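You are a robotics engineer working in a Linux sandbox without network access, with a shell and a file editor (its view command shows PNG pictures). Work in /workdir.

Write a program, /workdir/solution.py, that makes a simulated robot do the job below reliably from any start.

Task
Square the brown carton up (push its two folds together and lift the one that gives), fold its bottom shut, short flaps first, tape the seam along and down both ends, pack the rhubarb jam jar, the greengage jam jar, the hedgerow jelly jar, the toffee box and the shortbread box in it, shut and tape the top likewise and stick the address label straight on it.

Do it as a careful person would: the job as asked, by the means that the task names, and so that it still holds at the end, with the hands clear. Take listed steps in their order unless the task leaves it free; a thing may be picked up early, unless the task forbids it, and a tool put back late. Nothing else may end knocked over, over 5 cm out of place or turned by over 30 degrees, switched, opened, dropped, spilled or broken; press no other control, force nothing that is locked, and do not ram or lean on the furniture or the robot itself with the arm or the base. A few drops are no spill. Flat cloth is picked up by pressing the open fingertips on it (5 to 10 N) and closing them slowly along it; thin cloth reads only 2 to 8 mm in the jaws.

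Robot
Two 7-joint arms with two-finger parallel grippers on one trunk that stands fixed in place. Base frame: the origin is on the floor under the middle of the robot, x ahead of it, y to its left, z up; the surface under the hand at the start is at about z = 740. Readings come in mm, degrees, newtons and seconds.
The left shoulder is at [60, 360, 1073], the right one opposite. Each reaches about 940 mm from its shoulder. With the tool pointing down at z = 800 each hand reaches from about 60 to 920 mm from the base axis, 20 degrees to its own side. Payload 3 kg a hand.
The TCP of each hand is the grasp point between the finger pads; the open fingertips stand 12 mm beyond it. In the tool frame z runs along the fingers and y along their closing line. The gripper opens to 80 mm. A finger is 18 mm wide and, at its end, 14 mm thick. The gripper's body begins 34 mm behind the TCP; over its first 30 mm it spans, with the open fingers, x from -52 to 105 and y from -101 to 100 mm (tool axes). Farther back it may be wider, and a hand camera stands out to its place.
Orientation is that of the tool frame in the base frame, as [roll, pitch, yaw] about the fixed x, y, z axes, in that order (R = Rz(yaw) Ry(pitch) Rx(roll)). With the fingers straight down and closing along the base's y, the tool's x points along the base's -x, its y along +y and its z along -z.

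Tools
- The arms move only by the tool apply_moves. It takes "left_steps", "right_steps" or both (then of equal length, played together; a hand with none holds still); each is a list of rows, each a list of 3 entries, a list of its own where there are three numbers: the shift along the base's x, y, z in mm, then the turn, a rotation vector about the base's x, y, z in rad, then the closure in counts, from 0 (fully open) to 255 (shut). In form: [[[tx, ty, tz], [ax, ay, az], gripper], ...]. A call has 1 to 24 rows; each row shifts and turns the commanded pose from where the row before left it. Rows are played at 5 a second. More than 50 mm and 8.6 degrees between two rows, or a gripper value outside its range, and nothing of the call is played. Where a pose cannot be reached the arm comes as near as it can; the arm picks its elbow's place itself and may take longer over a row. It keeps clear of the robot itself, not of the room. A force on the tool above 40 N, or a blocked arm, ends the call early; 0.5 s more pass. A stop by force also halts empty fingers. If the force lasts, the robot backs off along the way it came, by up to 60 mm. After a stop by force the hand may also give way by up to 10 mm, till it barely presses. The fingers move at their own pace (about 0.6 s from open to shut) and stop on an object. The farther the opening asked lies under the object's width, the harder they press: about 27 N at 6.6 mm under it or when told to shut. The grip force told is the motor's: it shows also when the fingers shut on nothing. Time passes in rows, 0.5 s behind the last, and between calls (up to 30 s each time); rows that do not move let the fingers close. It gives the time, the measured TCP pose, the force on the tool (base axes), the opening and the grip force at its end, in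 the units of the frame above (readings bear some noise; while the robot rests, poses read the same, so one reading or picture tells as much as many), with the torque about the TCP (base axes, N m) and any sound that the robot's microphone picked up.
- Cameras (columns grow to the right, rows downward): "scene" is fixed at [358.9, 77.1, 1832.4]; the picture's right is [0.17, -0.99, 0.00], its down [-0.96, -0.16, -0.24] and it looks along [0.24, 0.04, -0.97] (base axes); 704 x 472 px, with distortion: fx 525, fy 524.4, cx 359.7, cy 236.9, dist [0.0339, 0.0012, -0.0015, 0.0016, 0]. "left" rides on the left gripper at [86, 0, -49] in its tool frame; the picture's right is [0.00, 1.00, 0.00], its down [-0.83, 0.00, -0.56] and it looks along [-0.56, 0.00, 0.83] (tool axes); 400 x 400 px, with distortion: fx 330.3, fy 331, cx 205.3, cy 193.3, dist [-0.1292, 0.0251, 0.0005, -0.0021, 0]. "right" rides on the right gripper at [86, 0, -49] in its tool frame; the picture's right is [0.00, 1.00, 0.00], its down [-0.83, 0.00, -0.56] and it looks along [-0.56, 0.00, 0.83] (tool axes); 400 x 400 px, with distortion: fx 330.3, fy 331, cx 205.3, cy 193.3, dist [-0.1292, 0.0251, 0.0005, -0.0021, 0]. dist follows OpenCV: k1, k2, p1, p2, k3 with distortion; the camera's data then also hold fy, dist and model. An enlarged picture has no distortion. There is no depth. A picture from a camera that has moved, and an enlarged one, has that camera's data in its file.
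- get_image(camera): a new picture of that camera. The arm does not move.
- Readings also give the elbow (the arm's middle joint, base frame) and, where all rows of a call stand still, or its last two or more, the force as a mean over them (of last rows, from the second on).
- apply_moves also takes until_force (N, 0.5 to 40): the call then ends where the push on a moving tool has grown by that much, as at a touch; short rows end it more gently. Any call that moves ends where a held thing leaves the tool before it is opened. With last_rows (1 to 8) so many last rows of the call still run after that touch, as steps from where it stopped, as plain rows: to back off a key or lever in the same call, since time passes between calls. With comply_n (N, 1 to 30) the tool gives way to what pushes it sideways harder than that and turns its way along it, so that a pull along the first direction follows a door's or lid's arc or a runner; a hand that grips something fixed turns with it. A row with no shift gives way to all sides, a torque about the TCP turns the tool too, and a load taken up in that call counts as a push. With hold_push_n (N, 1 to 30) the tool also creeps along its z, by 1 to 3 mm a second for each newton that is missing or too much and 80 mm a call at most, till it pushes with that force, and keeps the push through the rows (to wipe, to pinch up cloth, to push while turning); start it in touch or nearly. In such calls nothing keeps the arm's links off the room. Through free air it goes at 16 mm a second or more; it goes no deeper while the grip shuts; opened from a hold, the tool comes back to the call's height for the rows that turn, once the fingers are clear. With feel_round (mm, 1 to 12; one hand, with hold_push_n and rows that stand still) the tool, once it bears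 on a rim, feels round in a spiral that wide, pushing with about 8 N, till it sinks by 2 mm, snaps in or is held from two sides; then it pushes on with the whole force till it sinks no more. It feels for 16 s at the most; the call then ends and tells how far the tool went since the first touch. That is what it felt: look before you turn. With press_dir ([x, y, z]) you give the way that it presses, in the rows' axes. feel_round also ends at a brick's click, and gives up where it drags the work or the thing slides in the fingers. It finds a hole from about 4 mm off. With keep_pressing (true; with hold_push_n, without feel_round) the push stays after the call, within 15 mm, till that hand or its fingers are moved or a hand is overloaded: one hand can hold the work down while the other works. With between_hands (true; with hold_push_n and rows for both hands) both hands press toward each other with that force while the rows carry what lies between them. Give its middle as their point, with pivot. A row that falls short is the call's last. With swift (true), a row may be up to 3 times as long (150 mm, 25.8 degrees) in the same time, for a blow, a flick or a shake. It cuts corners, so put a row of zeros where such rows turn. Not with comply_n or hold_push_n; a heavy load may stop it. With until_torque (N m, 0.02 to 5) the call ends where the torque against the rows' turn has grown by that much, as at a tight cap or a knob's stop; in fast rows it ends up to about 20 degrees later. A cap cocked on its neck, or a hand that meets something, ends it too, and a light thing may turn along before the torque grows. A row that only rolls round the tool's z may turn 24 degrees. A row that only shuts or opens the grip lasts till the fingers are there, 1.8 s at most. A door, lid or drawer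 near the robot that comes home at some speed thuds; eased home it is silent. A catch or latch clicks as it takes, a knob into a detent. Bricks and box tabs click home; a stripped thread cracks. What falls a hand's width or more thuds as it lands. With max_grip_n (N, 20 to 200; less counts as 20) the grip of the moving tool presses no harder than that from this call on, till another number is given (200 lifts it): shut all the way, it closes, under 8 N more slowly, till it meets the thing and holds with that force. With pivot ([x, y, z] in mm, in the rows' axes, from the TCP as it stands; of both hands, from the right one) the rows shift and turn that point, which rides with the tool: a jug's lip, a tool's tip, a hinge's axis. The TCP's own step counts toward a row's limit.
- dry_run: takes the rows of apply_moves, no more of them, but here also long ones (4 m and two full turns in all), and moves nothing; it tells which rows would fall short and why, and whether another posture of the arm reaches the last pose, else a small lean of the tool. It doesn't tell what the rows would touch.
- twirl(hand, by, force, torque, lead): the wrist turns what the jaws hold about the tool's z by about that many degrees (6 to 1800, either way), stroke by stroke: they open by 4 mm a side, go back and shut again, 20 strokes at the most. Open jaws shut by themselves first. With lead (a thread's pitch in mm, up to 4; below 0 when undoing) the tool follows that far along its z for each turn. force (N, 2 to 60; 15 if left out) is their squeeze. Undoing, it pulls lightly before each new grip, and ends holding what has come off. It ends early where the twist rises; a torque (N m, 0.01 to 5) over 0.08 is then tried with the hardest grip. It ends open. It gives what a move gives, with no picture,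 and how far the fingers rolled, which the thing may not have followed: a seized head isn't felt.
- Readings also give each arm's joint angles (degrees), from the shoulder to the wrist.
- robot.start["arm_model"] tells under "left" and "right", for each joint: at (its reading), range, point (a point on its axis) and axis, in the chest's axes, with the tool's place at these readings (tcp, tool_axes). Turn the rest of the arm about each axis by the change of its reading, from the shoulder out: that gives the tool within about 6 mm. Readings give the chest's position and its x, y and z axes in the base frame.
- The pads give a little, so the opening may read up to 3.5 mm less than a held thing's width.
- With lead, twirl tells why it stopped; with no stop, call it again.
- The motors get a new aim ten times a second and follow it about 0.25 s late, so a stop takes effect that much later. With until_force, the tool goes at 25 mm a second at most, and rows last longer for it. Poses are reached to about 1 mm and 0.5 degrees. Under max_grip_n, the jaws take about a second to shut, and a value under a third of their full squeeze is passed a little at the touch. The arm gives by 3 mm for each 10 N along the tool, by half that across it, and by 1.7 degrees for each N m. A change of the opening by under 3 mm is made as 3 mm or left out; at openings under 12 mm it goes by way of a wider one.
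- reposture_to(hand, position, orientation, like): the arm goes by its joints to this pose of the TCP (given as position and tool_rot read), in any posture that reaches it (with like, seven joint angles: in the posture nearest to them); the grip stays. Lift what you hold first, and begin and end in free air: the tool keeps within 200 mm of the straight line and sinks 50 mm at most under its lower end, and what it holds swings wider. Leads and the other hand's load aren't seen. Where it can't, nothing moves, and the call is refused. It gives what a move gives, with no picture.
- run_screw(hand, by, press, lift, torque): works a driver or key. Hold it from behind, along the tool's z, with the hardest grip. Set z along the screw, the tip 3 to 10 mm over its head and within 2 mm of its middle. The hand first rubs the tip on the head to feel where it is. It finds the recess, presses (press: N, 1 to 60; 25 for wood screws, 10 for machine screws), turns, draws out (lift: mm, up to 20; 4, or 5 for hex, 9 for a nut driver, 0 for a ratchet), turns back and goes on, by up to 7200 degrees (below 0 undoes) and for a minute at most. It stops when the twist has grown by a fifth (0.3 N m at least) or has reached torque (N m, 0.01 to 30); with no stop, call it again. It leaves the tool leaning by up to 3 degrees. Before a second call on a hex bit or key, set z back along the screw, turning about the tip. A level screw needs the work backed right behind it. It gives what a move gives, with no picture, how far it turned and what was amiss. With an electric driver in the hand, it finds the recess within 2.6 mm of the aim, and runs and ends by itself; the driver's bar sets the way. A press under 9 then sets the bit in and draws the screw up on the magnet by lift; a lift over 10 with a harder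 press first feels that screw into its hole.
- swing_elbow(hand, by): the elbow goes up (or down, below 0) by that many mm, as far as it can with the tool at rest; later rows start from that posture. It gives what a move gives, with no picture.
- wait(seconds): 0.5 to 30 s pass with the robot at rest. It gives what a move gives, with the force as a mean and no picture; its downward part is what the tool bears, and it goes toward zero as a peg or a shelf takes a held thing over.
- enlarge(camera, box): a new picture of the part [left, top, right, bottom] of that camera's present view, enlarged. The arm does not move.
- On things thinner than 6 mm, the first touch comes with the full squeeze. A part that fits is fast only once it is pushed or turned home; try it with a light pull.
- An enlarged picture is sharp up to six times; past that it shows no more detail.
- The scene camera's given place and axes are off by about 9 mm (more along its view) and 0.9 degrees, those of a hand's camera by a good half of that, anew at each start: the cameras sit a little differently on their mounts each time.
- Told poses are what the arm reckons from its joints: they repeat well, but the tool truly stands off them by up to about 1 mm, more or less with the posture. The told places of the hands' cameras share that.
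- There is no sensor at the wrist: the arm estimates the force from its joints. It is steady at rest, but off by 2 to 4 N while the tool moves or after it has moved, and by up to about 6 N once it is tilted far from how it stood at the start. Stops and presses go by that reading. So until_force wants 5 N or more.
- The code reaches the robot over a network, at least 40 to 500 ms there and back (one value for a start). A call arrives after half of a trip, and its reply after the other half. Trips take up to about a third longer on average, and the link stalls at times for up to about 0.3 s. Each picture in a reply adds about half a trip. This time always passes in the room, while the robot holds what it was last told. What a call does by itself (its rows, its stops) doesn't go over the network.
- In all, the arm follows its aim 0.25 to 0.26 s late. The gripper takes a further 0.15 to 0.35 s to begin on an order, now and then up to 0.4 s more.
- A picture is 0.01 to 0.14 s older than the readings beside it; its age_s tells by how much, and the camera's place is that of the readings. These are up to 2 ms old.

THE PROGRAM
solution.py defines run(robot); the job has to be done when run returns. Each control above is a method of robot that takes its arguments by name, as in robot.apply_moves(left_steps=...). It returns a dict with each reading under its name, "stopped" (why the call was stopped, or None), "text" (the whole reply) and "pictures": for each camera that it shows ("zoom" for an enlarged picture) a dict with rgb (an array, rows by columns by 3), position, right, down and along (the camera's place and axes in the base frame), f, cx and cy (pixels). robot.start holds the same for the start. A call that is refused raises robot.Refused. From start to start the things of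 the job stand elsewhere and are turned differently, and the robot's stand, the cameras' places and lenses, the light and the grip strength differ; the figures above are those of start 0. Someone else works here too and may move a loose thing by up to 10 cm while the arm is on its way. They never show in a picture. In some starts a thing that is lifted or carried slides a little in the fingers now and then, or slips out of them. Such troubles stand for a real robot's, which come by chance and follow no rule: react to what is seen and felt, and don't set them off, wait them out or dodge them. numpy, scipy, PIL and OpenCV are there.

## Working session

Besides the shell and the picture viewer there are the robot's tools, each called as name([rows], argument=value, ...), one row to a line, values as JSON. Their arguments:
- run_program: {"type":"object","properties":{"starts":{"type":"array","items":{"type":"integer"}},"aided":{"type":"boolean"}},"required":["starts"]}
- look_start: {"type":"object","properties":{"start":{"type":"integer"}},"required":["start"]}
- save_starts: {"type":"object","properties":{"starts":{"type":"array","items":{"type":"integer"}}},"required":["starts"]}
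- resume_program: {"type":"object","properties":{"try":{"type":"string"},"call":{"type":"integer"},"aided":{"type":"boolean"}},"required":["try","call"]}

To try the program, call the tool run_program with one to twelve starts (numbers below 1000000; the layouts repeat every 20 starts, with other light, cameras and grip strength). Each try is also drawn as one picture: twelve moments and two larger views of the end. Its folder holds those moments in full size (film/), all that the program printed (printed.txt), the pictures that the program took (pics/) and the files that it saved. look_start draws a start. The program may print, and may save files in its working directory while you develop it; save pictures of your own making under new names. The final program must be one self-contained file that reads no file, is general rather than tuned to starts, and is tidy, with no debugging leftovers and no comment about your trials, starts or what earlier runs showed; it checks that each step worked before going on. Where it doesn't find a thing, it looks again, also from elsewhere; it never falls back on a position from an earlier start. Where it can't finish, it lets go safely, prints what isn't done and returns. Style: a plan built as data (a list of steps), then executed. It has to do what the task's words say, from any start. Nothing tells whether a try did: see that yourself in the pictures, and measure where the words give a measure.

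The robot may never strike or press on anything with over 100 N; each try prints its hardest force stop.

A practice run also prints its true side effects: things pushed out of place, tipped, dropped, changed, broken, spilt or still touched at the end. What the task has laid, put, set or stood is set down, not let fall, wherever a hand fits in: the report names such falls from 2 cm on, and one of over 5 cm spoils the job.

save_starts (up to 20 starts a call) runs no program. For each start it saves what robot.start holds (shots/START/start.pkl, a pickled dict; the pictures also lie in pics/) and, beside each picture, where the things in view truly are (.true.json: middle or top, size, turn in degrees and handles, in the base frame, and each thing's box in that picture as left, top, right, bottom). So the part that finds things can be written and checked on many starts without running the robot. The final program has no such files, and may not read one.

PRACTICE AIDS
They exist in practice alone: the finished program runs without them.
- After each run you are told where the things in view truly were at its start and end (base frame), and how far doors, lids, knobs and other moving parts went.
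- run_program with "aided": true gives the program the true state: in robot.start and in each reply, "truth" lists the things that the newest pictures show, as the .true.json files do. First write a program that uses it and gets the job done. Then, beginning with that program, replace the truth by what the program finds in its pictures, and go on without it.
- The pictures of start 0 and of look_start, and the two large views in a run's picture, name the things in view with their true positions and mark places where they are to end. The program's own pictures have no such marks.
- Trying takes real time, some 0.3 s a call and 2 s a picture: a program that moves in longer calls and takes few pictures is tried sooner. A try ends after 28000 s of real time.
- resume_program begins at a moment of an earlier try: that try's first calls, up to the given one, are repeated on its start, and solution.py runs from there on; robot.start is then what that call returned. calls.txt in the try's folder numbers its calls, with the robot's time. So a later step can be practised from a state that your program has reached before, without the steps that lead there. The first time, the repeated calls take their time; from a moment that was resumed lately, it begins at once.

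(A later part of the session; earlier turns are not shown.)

```bash
cd /workdir; ls; head -c 600 solution.py; wc -l src/*
```

```text
data
dev
pics
runs
shots
solution.py
src
src_bak_2110
start0
tools
view
"""Make up a flat carton, pack five goods in it, tape it shut and label it.

All things are found with the two hand cameras, which are first calibrated on the
outline of the flat carton. Lengths are in mm, angles in degrees, forces in N.
Heights count from the table top, and a *place* is (x, y, yaw) on the table.
"""
import contextlib
import itertools
from collections import namedtuple

import cv2
import numpy as np
from scipy.optimize import least_squares
from scipy.spatial import cKDTree
from scipy.spatial.transform import Rotation
from scipy.stats import theilslopes

# ---------------------   96 src/10_head.py
  112 src/20_things.py
  227 src/30_vision.py
  178 src/40_arms.py
  149 src/50_find.py
  236 src/55_goods.py
  335 src/60_carton.py
  301 src/70_tape.py
   93 src/80_plan.py
   97 src/9_dev.py
 1824 total
```

run_program(starts=[43,52,55,56,58,65,68,79], aided=true)

```text
start 43: the program ran to its end; ended at 1162 s after 476 calls; force stops 0; side effects: none; picture: runs/075_start43/film.png
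truly, at the start (base frame, mm): brown carton middle [604.0, 57.0, 742.0], turned -76.0 degrees; rhubarb jam jar middle [482.0, 299.0, 771.0], turned -50.0 degrees; brown carton inside top [560.0, 46.0, 823.0], turned -76.0 degrees; greengage jam jar middle [597.0, 236.0, 771.0], turned 162.0 degrees; hedgerow jelly jar middle [454.0, 211.0, 771.0], turned 11.0 degrees; toffee box middle [644.0, 324.0, 770.0], turned 15.0 degrees; shortbread box middle [739.0, 379.0, 767.0], turned -131.0 degrees; brown carton back bottom flap middle [554.0, -120.0, 751.0], turned to 0.0 degrees (shut 90.0, open 0.0); brown carton front bottom flap middle [515.0, 35.0, 742.0], turned to 0.0 degrees (shut 90.0, open 0.0); brown carton left bottom flap middle [510.0, 70.0, 748.0], turned to 0.0 degrees (shut 90.0, open 0.0); brown carton back wall middle [642.0, -98.0, 751.0], turned to 178.0 degrees (shut 90.0, open 0.0); brown carton left wall middle [595.0, 91.0, 748.0], turned to 2.0 degrees (shut 90.0, open 0.0); brown carton back top flap middle [731.0, -76.0, 751.0], turned to 0.0 degrees (shut 90.0, open 0.0); red tape gun middle [615.0, -311.0, 769.0], turned -1.0 degrees; brown carton front top flap middle [692.0, 79.0, 742.0], turned to 0.0 degrees (shut 90.0, open 0.0); brown carton left top flap middle [680.0, 112.0, 748.0], turned to 0.0 degrees (shut 90.0, open 0.0)
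truly, at the end (base frame, mm): brown carton middle [542.0, 185.0, 792.0], turned 0.0 degrees; address label middle [541.0, 65.0, 845.0], turned -90.0 degrees; brown carton front top flap middle [542.0, 145.0, 843.0], turned to 90.2 degrees (shut 90.0, open 0.0); brown carton left top flap middle [468.0, 105.0, 839.0], turned to 90.0 degrees (shut 90.0, open 0.0); red tape gun middle [616.0, -308.0, 769.0], turned 0.0 degrees; label feeder middle [711.0, -470.0, 777.0], turned -90.0 degrees; brown carton left wall middle [427.0, 104.0, 792.0], turned to 88.4 degrees (shut 90.0, open 0.0); brown carton right top flap middle [620.0, 102.0, 839.0], turned to 90.0 degrees (shut 90.0, open 0.0); brown carton back top flap middle [546.0, 62.0, 843.0], turned to 90.2 degrees (shut 90.0, open 0.0)
truly, parts that move: brown carton back bottom flap turns from 90 (shut) to 0 (open) degrees: 0 at the start, -0.1 to 90.3 on the way, 90 at the end; brown carton front bottom flap turns from 90 (shut) to 0 (open) degrees: 0 at the start, 0 to 90.3 on the way, 90 at the end; brown carton left bottom flap turns from 90 (shut) to 0 (open) degrees: 0 at the start, 0 to 143.7 on the way, 89.7 at the end; brown carton back wall turns from 90 (shut) to 0 (open) degrees: 178 at the start, 49.9 to 178 on the way, 91.6 at the end; brown carton left wall turns from 90 (shut) to 0 (open) degrees: 2 at the start, 2 to 130.1 on the way, 88.4 at the end; brown carton back top flap turns from 90 (shut) to 0 (open) degrees: 0 at the start, -138 to 90.3 on the way, 90.2 at the end; brown carton front top flap turns from 90 (shut) to 0 (open) degrees: 0 at the start, -139.5 to 90.3 on the way, 90.2 at the end; brown carton left top flap turns from 90 (shut) to 0 (open) degrees: 0 at the start, -25.1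 to 107.4 on the way, 90 at the end
The carton is packed, taped and labelled.

start 52: the program ran to its end; ended at 1107 s after 441 calls; force stops 0; side effects: none; picture: runs/075_start52/film.png
truly, at the start (base frame, mm): brown carton middle [488.0, 75.0, 742.0], turned -81.0 degrees; rhubarb jam jar middle [685.0, 273.0, 771.0], turned 56.0 degrees; brown carton inside top [444.0, 69.0, 823.0], turned -81.0 degrees; greengage jam jar middle [439.0, 388.0, 771.0], turned 173.0 degrees; hedgerow jelly jar middle [584.0, 382.0, 771.0], turned 67.0 degrees; toffee box middle [675.0, 177.0, 770.0], turned -125.0 degrees; shortbread box middle [388.0, 311.0, 767.0], turned -21.0 degrees; address label middle [591.0, -477.0, 815.0], turned -90.0 degrees; brown carton back top flap middle [603.0, -68.0, 751.0], turned to 0.0 degrees (shut 90.0, open 0.0); brown carton back wall middle [513.0, -83.0, 751.0], turned to 178.0 degrees (shut 90.0, open 0.0); red tape gun middle [544.0, -312.0, 769.0], turned 0.0 degrees; brown carton back bottom flap middle [423.0, -97.0, 751.0], turned to 0.0 degrees (shut 90.0, open 0.0); carton leaflet middle [856.0, -19.0, 873.0], turned -91.0 degrees; brown carton left wall middle [483.0, 110.0, 748.0], turned to 2.0 degrees (shut 90.0, open 0.0); brown carton left top flap middle [569.0, 124.0, 748.0], turned to 0.0 degrees (shut 90.0, open 0.0); brown carton front top flap middle [578.0, 90.0, 742.0], turned to 0.0 degrees (shut 90.0, open 0.0)
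truly, at the end (base frame, mm): brown carton middle [510.0, 188.0, 792.0], turned -1.0 degrees; address label middle [514.0, 66.0, 845.0], turned -90.0 degrees; brown carton front top flap middle [509.0, 147.0, 843.0], turned to 90.2 degrees (shut 90.0, open 0.0); red tape gun middle [544.0, -306.0, 769.0], turned 1.0 degrees; label feeder middle [617.0, -477.0, 777.0], turned -90.0 degrees; brown carton left top flap middle [435.0, 108.0, 839.0], turned to 90.0 degrees (shut 90.0, open 0.0); brown carton right top flap middle [587.0, 104.0, 839.0], turned to 90.0 degrees (shut 90.0, open 0.0); brown carton back top flap middle [513.0, 65.0, 843.0], turned to 90.3 degrees (shut 90.0, open 0.0); brown carton left wall middle [394.0, 107.0, 792.0], turned to 88.2 degrees (shut 90.0, open 0.0)
truly, parts that move: brown carton back top flap turns from 90 (shut) to 0 (open) degrees: 0 at the start, -138.8 to 90.3 on the way, 90.3 at the end; brown carton back wall turns from 90 (shut) to 0 (open) degrees: 178 at the start, 49.2 to 178 on the way, 91.8 at the end; brown carton back bottom flap turns from 90 (shut) to 0 (open) degrees: 0 at the start, 0 to 90.3 on the way, 90 at the end; brown carton left wall turns from 90 (shut) to 0 (open) degrees: 2 at the start, 2 to 130.8 on the way, 88.2 at the end; brown carton left top flap turns from 90 (shut) to 0 (open) degrees: 0 at the start, -26 to 108.6 on the way, 90 at the end; brown carton front top flap turns from 90 (shut) to 0 (open) degrees: 0 at the start, -139.3 to 90.3 on the way, 90.2 at the end; brown carton front bottom flap turns from 90 (shut) to 0 (open) degrees: 0 at the start, 0 to 90.3 on the way, 90 at the end; brown carton left bottom flap turns from 90 (shut) to 0 (open) degrees: 0 at the start, 0 to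 142.4 on the way, 89.7 at the end
The carton is packed, taped and labelled.

start 55: the program ran to its end; ended at 1152 s after 456 calls; force stops 0; side effects: none; picture: runs/075_start55/film.png
truly, at the start (base frame, mm): brown carton middle [501.0, 198.0, 742.0], turned -82.0 degrees; rhubarb jam jar middle [738.0, 250.0, 771.0], turned -74.0 degrees; brown carton inside top [457.0, 192.0, 823.0], turned -82.0 degrees; greengage jam jar middle [399.0, 434.0, 771.0], turned -121.0 degrees; hedgerow jelly jar middle [603.0, 449.0, 771.0], turned 93.0 degrees; toffee box middle [521.0, 398.0, 770.0], turned -34.0 degrees; shortbread box middle [768.0, 426.0, 767.0], turned -68.0 degrees; address label middle [635.0, -370.0, 815.0], turned -90.0 degrees; brown carton back wall middle [524.0, 40.0, 751.0], turned to 178.0 degrees (shut 90.0, open 0.0); brown carton back bottom flap middle [434.0, 27.0, 751.0], turned to 0.0 degrees (shut 90.0, open 0.0); brown carton back top flap middle [614.0, 53.0, 751.0], turned to 0.0 degrees (shut 90.0, open 0.0); brown carton front bottom flap middle [411.0, 185.0, 742.0], turned to 0.0 degrees (shut 90.0, open 0.0); brown carton left wall middle [496.0, 233.0, 748.0], turned to 2.0 degrees (shut 90.0, open 0.0); brown carton left bottom flap middle [409.0, 220.0, 748.0], turned to 0.0 degrees (shut 90.0, open 0.0); brown carton front top flap middle [591.0, 211.0, 742.0], turned to 0.0 degrees (shut 90.0, open 0.0); red tape gun middle [582.0, -199.0, 769.0], turned 2.0 degrees
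truly, at the end (base frame, mm): brown carton middle [539.0, 193.0, 792.0], turned 0.0 degrees; address label middle [545.0, 74.0, 845.0], turned -89.0 degrees; brown carton front top flap middle [539.0, 152.0, 843.0], turned to 90.2 degrees (shut 90.0, open 0.0); brown carton left top flap middle [465.0, 112.0, 839.0], turned to 90.0 degrees (shut 90.0, open 0.0); label feeder middle [661.0, -370.0, 777.0], turned -90.0 degrees; brown carton left wall middle [425.0, 110.0, 792.0], turned to 88.4 degrees (shut 90.0, open 0.0); brown carton right top flap middle [618.0, 110.0, 839.0], turned to 90.0 degrees (shut 90.0, open 0.0); red tape gun middle [582.0, -192.0, 769.0], turned 2.0 degrees; brown carton back top flap middle [544.0, 70.0, 843.0], turned to 90.2 degrees (shut 90.0, open 0.0)
truly, parts that move: brown carton back wall turns from 90 (shut) to 0 (open) degrees: 178 at the start, 49.4 to 178 on the way, 91.6 at the end; brown carton back bottom flap turns from 90 (shut) to 0 (open) degrees: 0 at the start, -0.1 to 90.3 on the way, 90 at the end; brown carton back top flap turns from 90 (shut) to 0 (open) degrees: 0 at the start, -138.4 to 90.3 on the way, 90.2 at the end; brown carton front bottom flap turns from 90 (shut) to 0 (open) degrees: 0 at the start, 0 to 90.3 on the way, 90 at the end; brown carton left wall turns from 90 (shut) to 0 (open) degrees: 2 at the start, 2 to 130.6 on the way, 88.4 at the end; brown carton left bottom flap turns from 90 (shut) to 0 (open) degrees: 0 at the start, 0 to 143.7 on the way, 89.7 at the end; brown carton front top flap turns from 90 (shut) to 0 (open) degrees: 0 at the start, -138.3 to 90.3 on the way, 90.2 at the end; brown carton right bottom flap turns from 90 (shut) to 0 (open) degrees: -0 at the start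, -0 to 143 on the way, 89.7 at the end
The carton is packed, taped and labelled.

start 56: the program ran to its end; ended at 1123 s after 467 calls; force stops 0; side effects: none; picture: runs/075_start56/film.png
truly, at the start (base frame, mm): brown carton middle [528.0, 175.0, 742.0], turned -71.0 degrees; rhubarb jam jar middle [676.0, 401.0, 771.0], turned 171.0 degrees; brown carton inside top [486.0, 161.0, 823.0], turned -71.0 degrees; greengage jam jar middle [504.0, 500.0, 771.0], turned 163.0 degrees; hedgerow jelly jar middle [784.0, 129.0, 771.0], turned 26.0 degrees; toffee box middle [542.0, 388.0, 770.0], turned -152.0 degrees; shortbread box middle [637.0, 486.0, 767.0], turned 8.0 degrees; address label middle [699.0, -378.0, 815.0], turned -90.0 degrees; brown carton back bottom flap middle [493.0, -6.0, 751.0], turned to 0.0 degrees (shut 90.0, open 0.0); brown carton back wall middle [579.0, 23.0, 751.0], turned to 178.0 degrees (shut 90.0, open 0.0); brown carton back top flap middle [666.0, 52.0, 751.0], turned to 0.0 degrees (shut 90.0, open 0.0); brown carton front bottom flap middle [442.0, 146.0, 742.0], turned to 0.0 degrees (shut 90.0, open 0.0); brown carton left bottom flap middle [434.0, 180.0, 748.0], turned to 0.0 degrees (shut 90.0, open 0.0); brown carton left wall middle [517.0, 208.0, 748.0], turned to 2.0 degrees (shut 90.0, open 0.0); brown carton front top flap middle [615.0, 204.0, 742.0], turned to 0.0 degrees (shut 90.0, open 0.0); brown carton left top flap middle [600.0, 236.0, 748.0], turned to 0.0 degrees (shut 90.0, open 0.0)
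truly, at the end (base frame, mm): brown carton middle [539.0, 186.0, 792.0], turned -2.0 degrees; address label middle [540.0, 68.0, 845.0], turned -91.0 degrees; brown carton front top flap middle [537.0, 145.0, 843.0], turned to 90.2 degrees (shut 90.0, open 0.0); brown carton left top flap middle [461.0, 108.0, 839.0], turned to 90.0 degrees (shut 90.0, open 0.0); brown carton left wall middle [421.0, 109.0, 792.0], turned to 88.7 degrees (shut 90.0, open 0.0); label feeder middle [725.0, -378.0, 777.0], turned -90.0 degrees; brown carton right top flap middle [613.0, 100.0, 839.0], turned to 90.0 degrees (shut 90.0, open 0.0); brown carton back top flap middle [537.0, 63.0, 843.0], turned to 90.2 degrees (shut 90.0, open 0.0)
truly, parts that move: brown carton back bottom flap turns from 90 (shut) to 0 (open) degrees: 0 at the start, -0.1 to 90.3 on the way, 90 at the end; brown carton back wall turns from 90 (shut) to 0 (open) degrees: 178 at the start, 49.2 to 178 on the way, 91.3 at the end; brown carton back top flap turns from 90 (shut) to 0 (open) degrees: 0 at the start, -139.1 to 90.3 on the way, 90.2 at the end; brown carton front bottom flap turns from 90 (shut) to 0 (open) degrees: 0 at the start, 0 to 90.3 on the way, 90 at the end; brown carton left bottom flap turns from 90 (shut) to 0 (open) degrees: 0 at the start, 0 to 142.4 on the way, 89.7 at the end; brown carton left wall turns from 90 (shut) to 0 (open) degrees: 2 at the start, 2 to 130.8 on the way, 88.7 at the end; brown carton front top flap turns from 90 (shut) to 0 (open) degrees: 0 at the start, -138.8 to 90.3 on the way, 90.2 at the end; brown carton left top flap turns from 90 (shut) to 0 (open) degrees: 0 at the start, -24.9 to 107.2 on the way, 90 at the end
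The carton is packed, taped and labelled.

start 58: the program ran to its end; ended at 1382 s after 504 calls; force stops 0; side effects: none; picture: runs/075_start58/film.png
truly, at the start (base frame, mm): brown carton middle [597.0, 102.0, 742.0], turned -89.0 degrees; rhubarb jam jar middle [719.0, 316.0, 771.0], turned -86.0 degrees; brown carton inside top [553.0, 101.0, 823.0], turned -89.0 degrees; greengage jam jar middle [453.0, 387.0, 771.0], turned 148.0 degrees; hedgerow jelly jar middle [467.0, 267.0, 771.0], turned -29.0 degrees; toffee box middle [641.0, 449.0, 770.0], turned 153.0 degrees; shortbread box middle [615.0, 327.0, 767.0], turned -106.0 degrees; address label middle [616.0, -424.0, 815.0], turned -91.0 degrees; brown carton back top flap middle [691.0, -56.0, 751.0], turned to 0.0 degrees (shut 90.0, open 0.0); brown carton back wall middle [600.0, -58.0, 751.0], turned to 178.0 degrees (shut 90.0, open 0.0); brown carton right top flap middle [688.0, -91.0, 745.0], turned to -0.0 degrees (shut 90.0, open 0.0); carton leaflet middle [896.0, 43.0, 873.0], turned -94.0 degrees; brown carton right wall middle [601.0, -93.0, 745.0], turned to 2.0 degrees (shut 90.0, open 0.0); brown carton front top flap middle [689.0, 104.0, 742.0], turned to 0.0 degrees (shut 90.0, open 0.0); brown carton left top flap middle [684.0, 139.0, 748.0], turned to 0.0 degrees (shut 90.0, open 0.0); brown carton left wall middle [597.0, 137.0, 748.0], turned to 2.0 degrees (shut 90.0, open 0.0)
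truly, at the end (base frame, mm): brown carton middle [540.0, 186.0, 792.0], turned 1.0 degrees; address label middle [542.0, 65.0, 845.0], turned -89.0 degrees; brown carton front top flap middle [540.0, 146.0, 843.0], turned to 90.2 degrees (shut 90.0, open 0.0); label feeder middle [642.0, -424.0, 777.0], turned -91.0 degrees; brown carton left top flap middle [466.0, 104.0, 839.0], turned to 90.0 degrees (shut 90.0, open 0.0); red tape gun middle [607.0, -269.0, 769.0], turned 7.0 degrees; brown carton right top flap middle [619.0, 105.0, 839.0], turned to 90.0 degrees (shut 90.0, open 0.0); brown carton left wall middle [426.0, 103.0, 792.0], turned to 88.8 degrees (shut 90.0, open 0.0); brown carton back top flap middle [545.0, 63.0, 843.0], turned to 90.2 degrees (shut 90.0, open 0.0)
truly, parts that move: brown carton back top flap turns from 90 (shut) to 0 (open) degrees: 0 at the start, -139.4 to 90.3 on the way, 90.2 at the end; brown carton back wall turns from 90 (shut) to 0 (open) degrees: 178 at the start, 49.1 to 178 on the way, 91.2 at the end; brown carton right top flap turns from 90 (shut) to 0 (open) degrees: -0 at the start, -25.5 to 107.5 on the way, 90 at the end; brown carton right wall turns from 90 (shut) to 0 (open) degrees: 2 at the start, 2 to 130.9 on the way, 88.8 at the end; brown carton front top flap turns from 90 (shut) to 0 (open) degrees: 0 at the start, -138.5 to 90.3 on the way, 90.2 at the end; brown carton left top flap turns from 90 (shut) to 0 (open) degrees: 0 at the start, -25.3 to 106.8 on the way, 90 at the end; brown carton left wall turns from 90 (shut) to 0 (open) degrees: 2 at the start, 2 to 130.9 on the way, 88.8 at the end; brown carton back bottom flap turns from 90 (shut) to 0 (open) degrees: 0 at the start, -0.2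 to 90.3 on the way, 90 at the end
pack the shortbread box: stopped in row 2 (left hand): the force on the tool changed by as much as was asked
pack the shortbread box: stopped in row 2 (left hand): the force on the tool changed by as much as was asked
pack the shortbread box: the shortbread box is not between the fingers
The carton is packed, taped and labelled.

start 65: the program ran to its end; ended at 1285 s after 490 calls; force stops 0; side effects: none; picture: runs/075_start65/film.png
truly, at the start (base frame, mm): brown carton middle [508.0, 84.0, 742.0], turned -92.0 degrees; rhubarb jam jar middle [602.0, 257.0, 771.0], turned -16.0 degrees; brown carton inside top [464.0, 85.0, 823.0], turned -92.0 degrees; greengage jam jar middle [487.0, 269.0, 771.0], turned -22.0 degrees; hedgerow jelly jar middle [709.0, 107.0, 771.0], turned 73.0 degrees; toffee box middle [558.0, 355.0, 770.0], turned 26.0 degrees; shortbread box middle [709.0, 211.0, 767.0], turned 69.0 degrees; address label middle [536.0, -475.0, 815.0], turned -92.0 degrees; brown carton back wall middle [503.0, -76.0, 751.0], turned to 178.0 degrees (shut 90.0, open 0.0); brown carton back bottom flap middle [412.0, -73.0, 751.0], turned to 0.0 degrees (shut 90.0, open 0.0); brown carton back top flap middle [594.0, -79.0, 751.0], turned to 0.0 degrees (shut 90.0, open 0.0); red tape gun middle [526.0, -324.0, 769.0], turned -2.0 degrees; brown carton left bottom flap middle [422.0, 121.0, 748.0], turned to 0.0 degrees (shut 90.0, open 0.0); brown carton left wall middle [509.0, 119.0, 748.0], turned to 2.0 degrees (shut 90.0, open 0.0); brown carton front bottom flap middle [417.0, 86.0, 742.0], turned to 0.0 degrees (shut 90.0, open 0.0); brown carton left top flap middle [597.0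, 116.0, 748.0], turned to 0.0 degrees (shut 90.0, open 0.0)
truly, at the end (base frame, mm): brown carton middle [535.0, 185.0, 792.0], turned 1.0 degrees; address label middle [530.0, 66.0, 845.0], turned -88.0 degrees; label feeder middle [562.0, -476.0, 777.0], turned -92.0 degrees; red tape gun middle [530.0, -323.0, 769.0], turned -2.0 degrees; brown carton front top flap middle [536.0, 145.0, 843.0], turned to 90.2 degrees (shut 90.0, open 0.0); brown carton left top flap middle [463.0, 104.0, 839.0], turned to 90.0 degrees (shut 90.0, open 0.0); brown carton right top flap middle [615.0, 103.0, 839.0], turned to 90.0 degrees (shut 90.0, open 0.0); brown carton left wall middle [422.0, 102.0, 792.0], turned to 88.0 degrees (shut 90.0, open 0.0); brown carton back top flap middle [542.0, 62.0, 843.0], turned to 90.3 degrees (shut 90.0, open 0.0)
truly, parts that move: brown carton back wall turns from 90 (shut) to 0 (open) degrees: 178 at the start, 49.4 to 178 on the way, 92 at the end; brown carton back bottom flap turns from 90 (shut) to 0 (open) degrees: 0 at the start, -0.2 to 90.3 on the way, 90 at the end; brown carton back top flap turns from 90 (shut) to 0 (open) degrees: 0 at the start, -138.5 to 90.3 on the way, 90.3 at the end; brown carton left bottom flap turns from 90 (shut) to 0 (open) degrees: 0 at the start, 0 to 143.1 on the way, 89.7 at the end; brown carton left wall turns from 90 (shut) to 0 (open) degrees: 2 at the start, 2 to 130.6 on the way, 88 at the end; brown carton front bottom flap turns from 90 (shut) to 0 (open) degrees: 0 at the start, 0 to 90.3 on the way, 90 at the end; brown carton left top flap turns from 90 (shut) to 0 (open) degrees: 0 at the start, -25.8 to 107.4 on the way, 90 at the end; brown carton front top flap turns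 from 90 (shut) to 0 (open) degrees: 0 at the start, -138.8 to 90.3 on the way, 90.2 at the end
The carton is packed, taped and labelled.

start 68: the program ran to its end; ended at 1315 s after 560 calls; force stops 0; side effects: none; picture: runs/075_start68/film.png
truly, at the start (base frame, mm): brown carton middle [481.0, 81.0, 742.0], turned -71.0 degrees; rhubarb jam jar middle [578.0, 411.0, 771.0], turned 45.0 degrees; brown carton inside top [439.0, 66.0, 823.0], turned -71.0 degrees; greengage jam jar middle [456.0, 341.0, 771.0], turned -47.0 degrees; hedgerow jelly jar middle [707.0, -53.0, 771.0], turned -180.0 degrees; toffee box middle [723.0, 356.0, 770.0], turned 65.0 degrees; shortbread box middle [680.0, 213.0, 767.0], turned 37.0 degrees; brown carton back top flap middle [620.0, -40.0, 751.0], turned to 0.0 degrees (shut 90.0, open 0.0); brown carton back wall middle [534.0, -70.0, 751.0], turned to 178.0 degrees (shut 90.0, open 0.0); red tape gun middle [566.0, -308.0, 769.0], turned 6.0 degrees; carton leaflet middle [879.0, 42.0, 873.0], turned -96.0 degrees; brown carton left top flap middle [552.0, 143.0, 748.0], turned to 0.0 degrees (shut 90.0, open 0.0); brown carton back bottom flap middle [448.0, -100.0, 751.0], turned to 0.0 degrees (shut 90.0, open 0.0); brown carton left wall middle [469.0, 114.0, 748.0], turned to 2.0 degrees (shut 90.0, open 0.0); brown carton front top flap middle [567.0, 111.0, 742.0], turned to 0.0 degrees (shut 90.0, open 0.0); brown carton left bottom flap middle [387.0, 85.0, 748.0], turned to 0.0 degrees (shut 90.0, open 0.0)
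truly, at the end (base frame, mm): brown carton middle [548.0, 192.0, 792.0], turned 1.0 degrees; address label middle [543.0, 73.0, 845.0], turned -89.0 degrees; label feeder middle [580.0, -471.0, 777.0], turned -90.0 degrees; brown carton front top flap middle [548.0, 151.0, 843.0], turned to 90.2 degrees (shut 90.0, open 0.0); red tape gun middle [565.0, -300.0, 769.0], turned 8.0 degrees; brown carton left top flap middle [475.0, 110.0, 839.0], turned to 90.0 degrees (shut 90.0, open 0.0); brown carton left wall middle [434.0, 108.0, 792.0], turned to 88.5 degrees (shut 90.0, open 0.0); brown carton right top flap middle [627.0, 110.0, 839.0], turned to 90.0 degrees (shut 90.0, open 0.0); brown carton back top flap middle [554.0, 69.0, 843.0], turned to 90.2 degrees (shut 90.0, open 0.0)
truly, parts that move: brown carton back top flap turns from 90 (shut) to 0 (open) degrees: 0 at the start, -138.6 to 90.3 on the way, 90.2 at the end; brown carton back wall turns from 90 (shut) to 0 (open) degrees: 178 at the start, 49.5 to 178 on the way, 91.5 at the end; brown carton left top flap turns from 90 (shut) to 0 (open) degrees: 0 at the start, -25.4 to 107.2 on the way, 90 at the end; brown carton back bottom flap turns from 90 (shut) to 0 (open) degrees: 0 at the start, -0.3 to 90.3 on the way, 90 at the end; brown carton left wall turns from 90 (shut) to 0 (open) degrees: 2 at the start, 2 to 130.5 on the way, 88.5 at the end; brown carton front top flap turns from 90 (shut) to 0 (open) degrees: 0 at the start, -140 to 90.3 on the way, 90.2 at the end; brown carton left bottom flap turns from 90 (shut) to 0 (open) degrees: 0 at the start, 0 to 141.8 on the way, 89.7 at the end; brown carton front bottom flap turns from 90 (shut) to 0 (open) degrees: 0 at the start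, 0 to 90.3 on the way, 90 at the end
clear the work spot: the shortbread box is not between the fingers
check the bottom tape: the tape does not run the whole way
The carton is packed, taped and labelled.

start 79: the program ran to its end; ended at 1244 s after 463 calls; force stops 0; side effects: none; picture: runs/075_start79/film.png
truly, at the start (base frame, mm): brown carton middle [389.0, 151.0, 742.0], turned -79.0 degrees; rhubarb jam jar middle [396.0, 443.0, 771.0], turned 96.0 degrees; brown carton inside top [345.0, 142.0, 823.0], turned -79.0 degrees; greengage jam jar middle [509.0, 443.0, 771.0], turned 95.0 degrees; hedgerow jelly jar middle [483.0, 334.0, 771.0], turned 42.0 degrees; toffee box middle [589.0, 105.0, 770.0], turned 25.0 degrees; shortbread box middle [612.0, 369.0, 767.0], turned -88.0 degrees; address label middle [636.0, -374.0, 815.0], turned -92.0 degrees; brown carton back top flap middle [509.0, 11.0, 751.0], turned to 0.0 degrees (shut 90.0, open 0.0); brown carton back wall middle [419.0, -7.0, 751.0], turned to 178.0 degrees (shut 90.0, open 0.0); red tape gun middle [512.0, -208.0, 769.0], turned -7.0 degrees; brown carton back bottom flap middle [329.0, -24.0, 751.0], turned to 0.0 degrees (shut 90.0, open 0.0); brown carton front top flap middle [479.0, 168.0, 742.0], turned to 0.0 degrees (shut 90.0, open 0.0); brown carton left top flap middle [468.0, 201.0, 748.0], turned to 0.0 degrees (shut 90.0, open 0.0); brown carton left wall middle [382.0, 185.0, 748.0], turned to 2.0 degrees (shut 90.0, open 0.0); brown carton front bottom flap middle [299.0, 133.0, 742.0], turned to 0.0 degrees (shut 90.0, open 0.0)
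truly, at the end (base frame, mm): brown carton middle [507.0, 190.0, 792.0], turned -1.0 degrees; address label middle [499.0, 74.0, 845.0], turned -90.0 degrees; brown carton front top flap middle [506.0, 149.0, 843.0], turned to 90.2 degrees (shut 90.0, open 0.0); label feeder middle [662.0, -375.0, 777.0], turned -92.0 degrees; brown carton left top flap middle [432.0, 111.0, 839.0], turned to 90.0 degrees (shut 90.0, open 0.0); red tape gun middle [510.0, -208.0, 769.0], turned -7.0 degrees; brown carton right top flap middle [584.0, 106.0, 839.0], turned to 90.0 degrees (shut 90.0, open 0.0); brown carton back top flap middle [510.0, 67.0, 843.0], turned to 90.3 degrees (shut 90.0, open 0.0); brown carton left wall middle [391.0, 110.0, 792.0], turned to 88.2 degrees (shut 90.0, open 0.0)
truly, parts that move: brown carton back top flap turns from 90 (shut) to 0 (open) degrees: 0 at the start, -140.2 to 90.3 on the way, 90.3 at the end; brown carton back wall turns from 90 (shut) to 0 (open) degrees: 178 at the start, 49.5 to 178 on the way, 91.8 at the end; brown carton back bottom flap turns from 90 (shut) to 0 (open) degrees: 0 at the start, 0 to 90.3 on the way, 90 at the end; brown carton front top flap turns from 90 (shut) to 0 (open) degrees: 0 at the start, -139 to 90.3 on the way, 90.2 at the end; brown carton left top flap turns from 90 (shut) to 0 (open) degrees: 0 at the start, -25.7 to 107.1 on the way, 90 at the end; brown carton left wall turns from 90 (shut) to 0 (open) degrees: 2 at the start, 2 to 130.5 on the way, 88.2 at the end; brown carton front bottom flap turns from 90 (shut) to 0 (open) degrees: 0 at the start, 0 to 90.3 on the way, 90 at the end; brown carton left bottom flap turns from 90 (shut) to 0 (open) degrees: 0 at the start, 0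 to 142.4 on the way, 89.7 at the end
The carton is packed, taped and labelled.
```

```bash
cd /workdir; cat tools/sm.sh; tools/sm.sh 075 | cut -c1-220 | head -150
```

```text
#!/bin/bash
# summary of runs
for d in /workdir/runs/$1*; do echo "$(basename $d): $(tail -n 400 $d/log.txt | grep '^==' | tail -1)"; grep -E "^==|^!!|snap|thud|crack" $d/log.txt | awk '/^==/{s=$2;next} /^!!/{print "  ["s"]",substr($0,4,90);next} {match($0,/heard[^]]*/); h=substr($0,RSTART+7,RLENGTH-8); if(!(h=="snap" && $2~/tape_seam/)) print "  ["s"]",$1,$2,h}'; done
075_start43: == 30 clear the hands @475 t=1158 
  [11] 228 end_tape:1491 snap
  [23] 428 end_tape:1491 snap, rip, snap, rip, snap
  [30] The carton is packed, taped and labelled.
075_start52: == 30 clear the hands @440 t=1103 
  [11] 197 end_tape:1491 snap
  [23] 393 end_tape:1491 snap, rip, snap
  [30] The carton is packed, taped and labelled.
075_start55: == 30 clear the hands @455 t=1148 
  [11] 210 end_tape:1491 snap
  [23] 408 end_tape:1491 snap, rip, snap
  [30] The carton is packed, taped and labelled.
075_start56: == 30 clear the hands @466 t=1119 
  [11] 203 end_tape:1491 snap
  [23] 413 end_tape:1491 snap, rip, snap
  [30] The carton is packed, taped and labelled.
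075_start58: == 30 clear the hands @503 t=1377 
  [11] 203 end_tape:1491 snap
  [20] pack the shortbread box: stopped in row 2 (left hand): the force on the tool changed by as
  [20] pack the shortbread box: stopped in row 2 (left hand): the force on the tool changed by as
  [20] pack the shortbread box: the shortbread box is not between the fingers
  [23] 450 end_tape:1491 snap, rip, snap
  [30] The carton is packed, taped and labelled.
075_start65: == 30 clear the hands @489 t=1281 
  [11] 227 end_tape:1491 snap
  [23] 436 end_tape:1491 snap, rip, snap
  [30] The carton is packed, taped and labelled.
075_start68: == 30 clear the hands @559 t=1311 
  [4] clear the work spot: the shortbread box is not between the fingers
  [11] 216 end_tape:1491 snap
  [13] check the bottom tape: the tape does not run the whole way
  [11] 299 end_tape:1491 snap
  [23] 506 end_tape:1491 snap, rip, snap
  [30] The carton is packed, taped and labelled.
075_start79: == 30 clear the hands @462 t=1239 
  [11] 217 end_tape:1491 snap
  [23] 415 end_tape:1491 snap
  [30] The carton is packed, taped and labelled.
```

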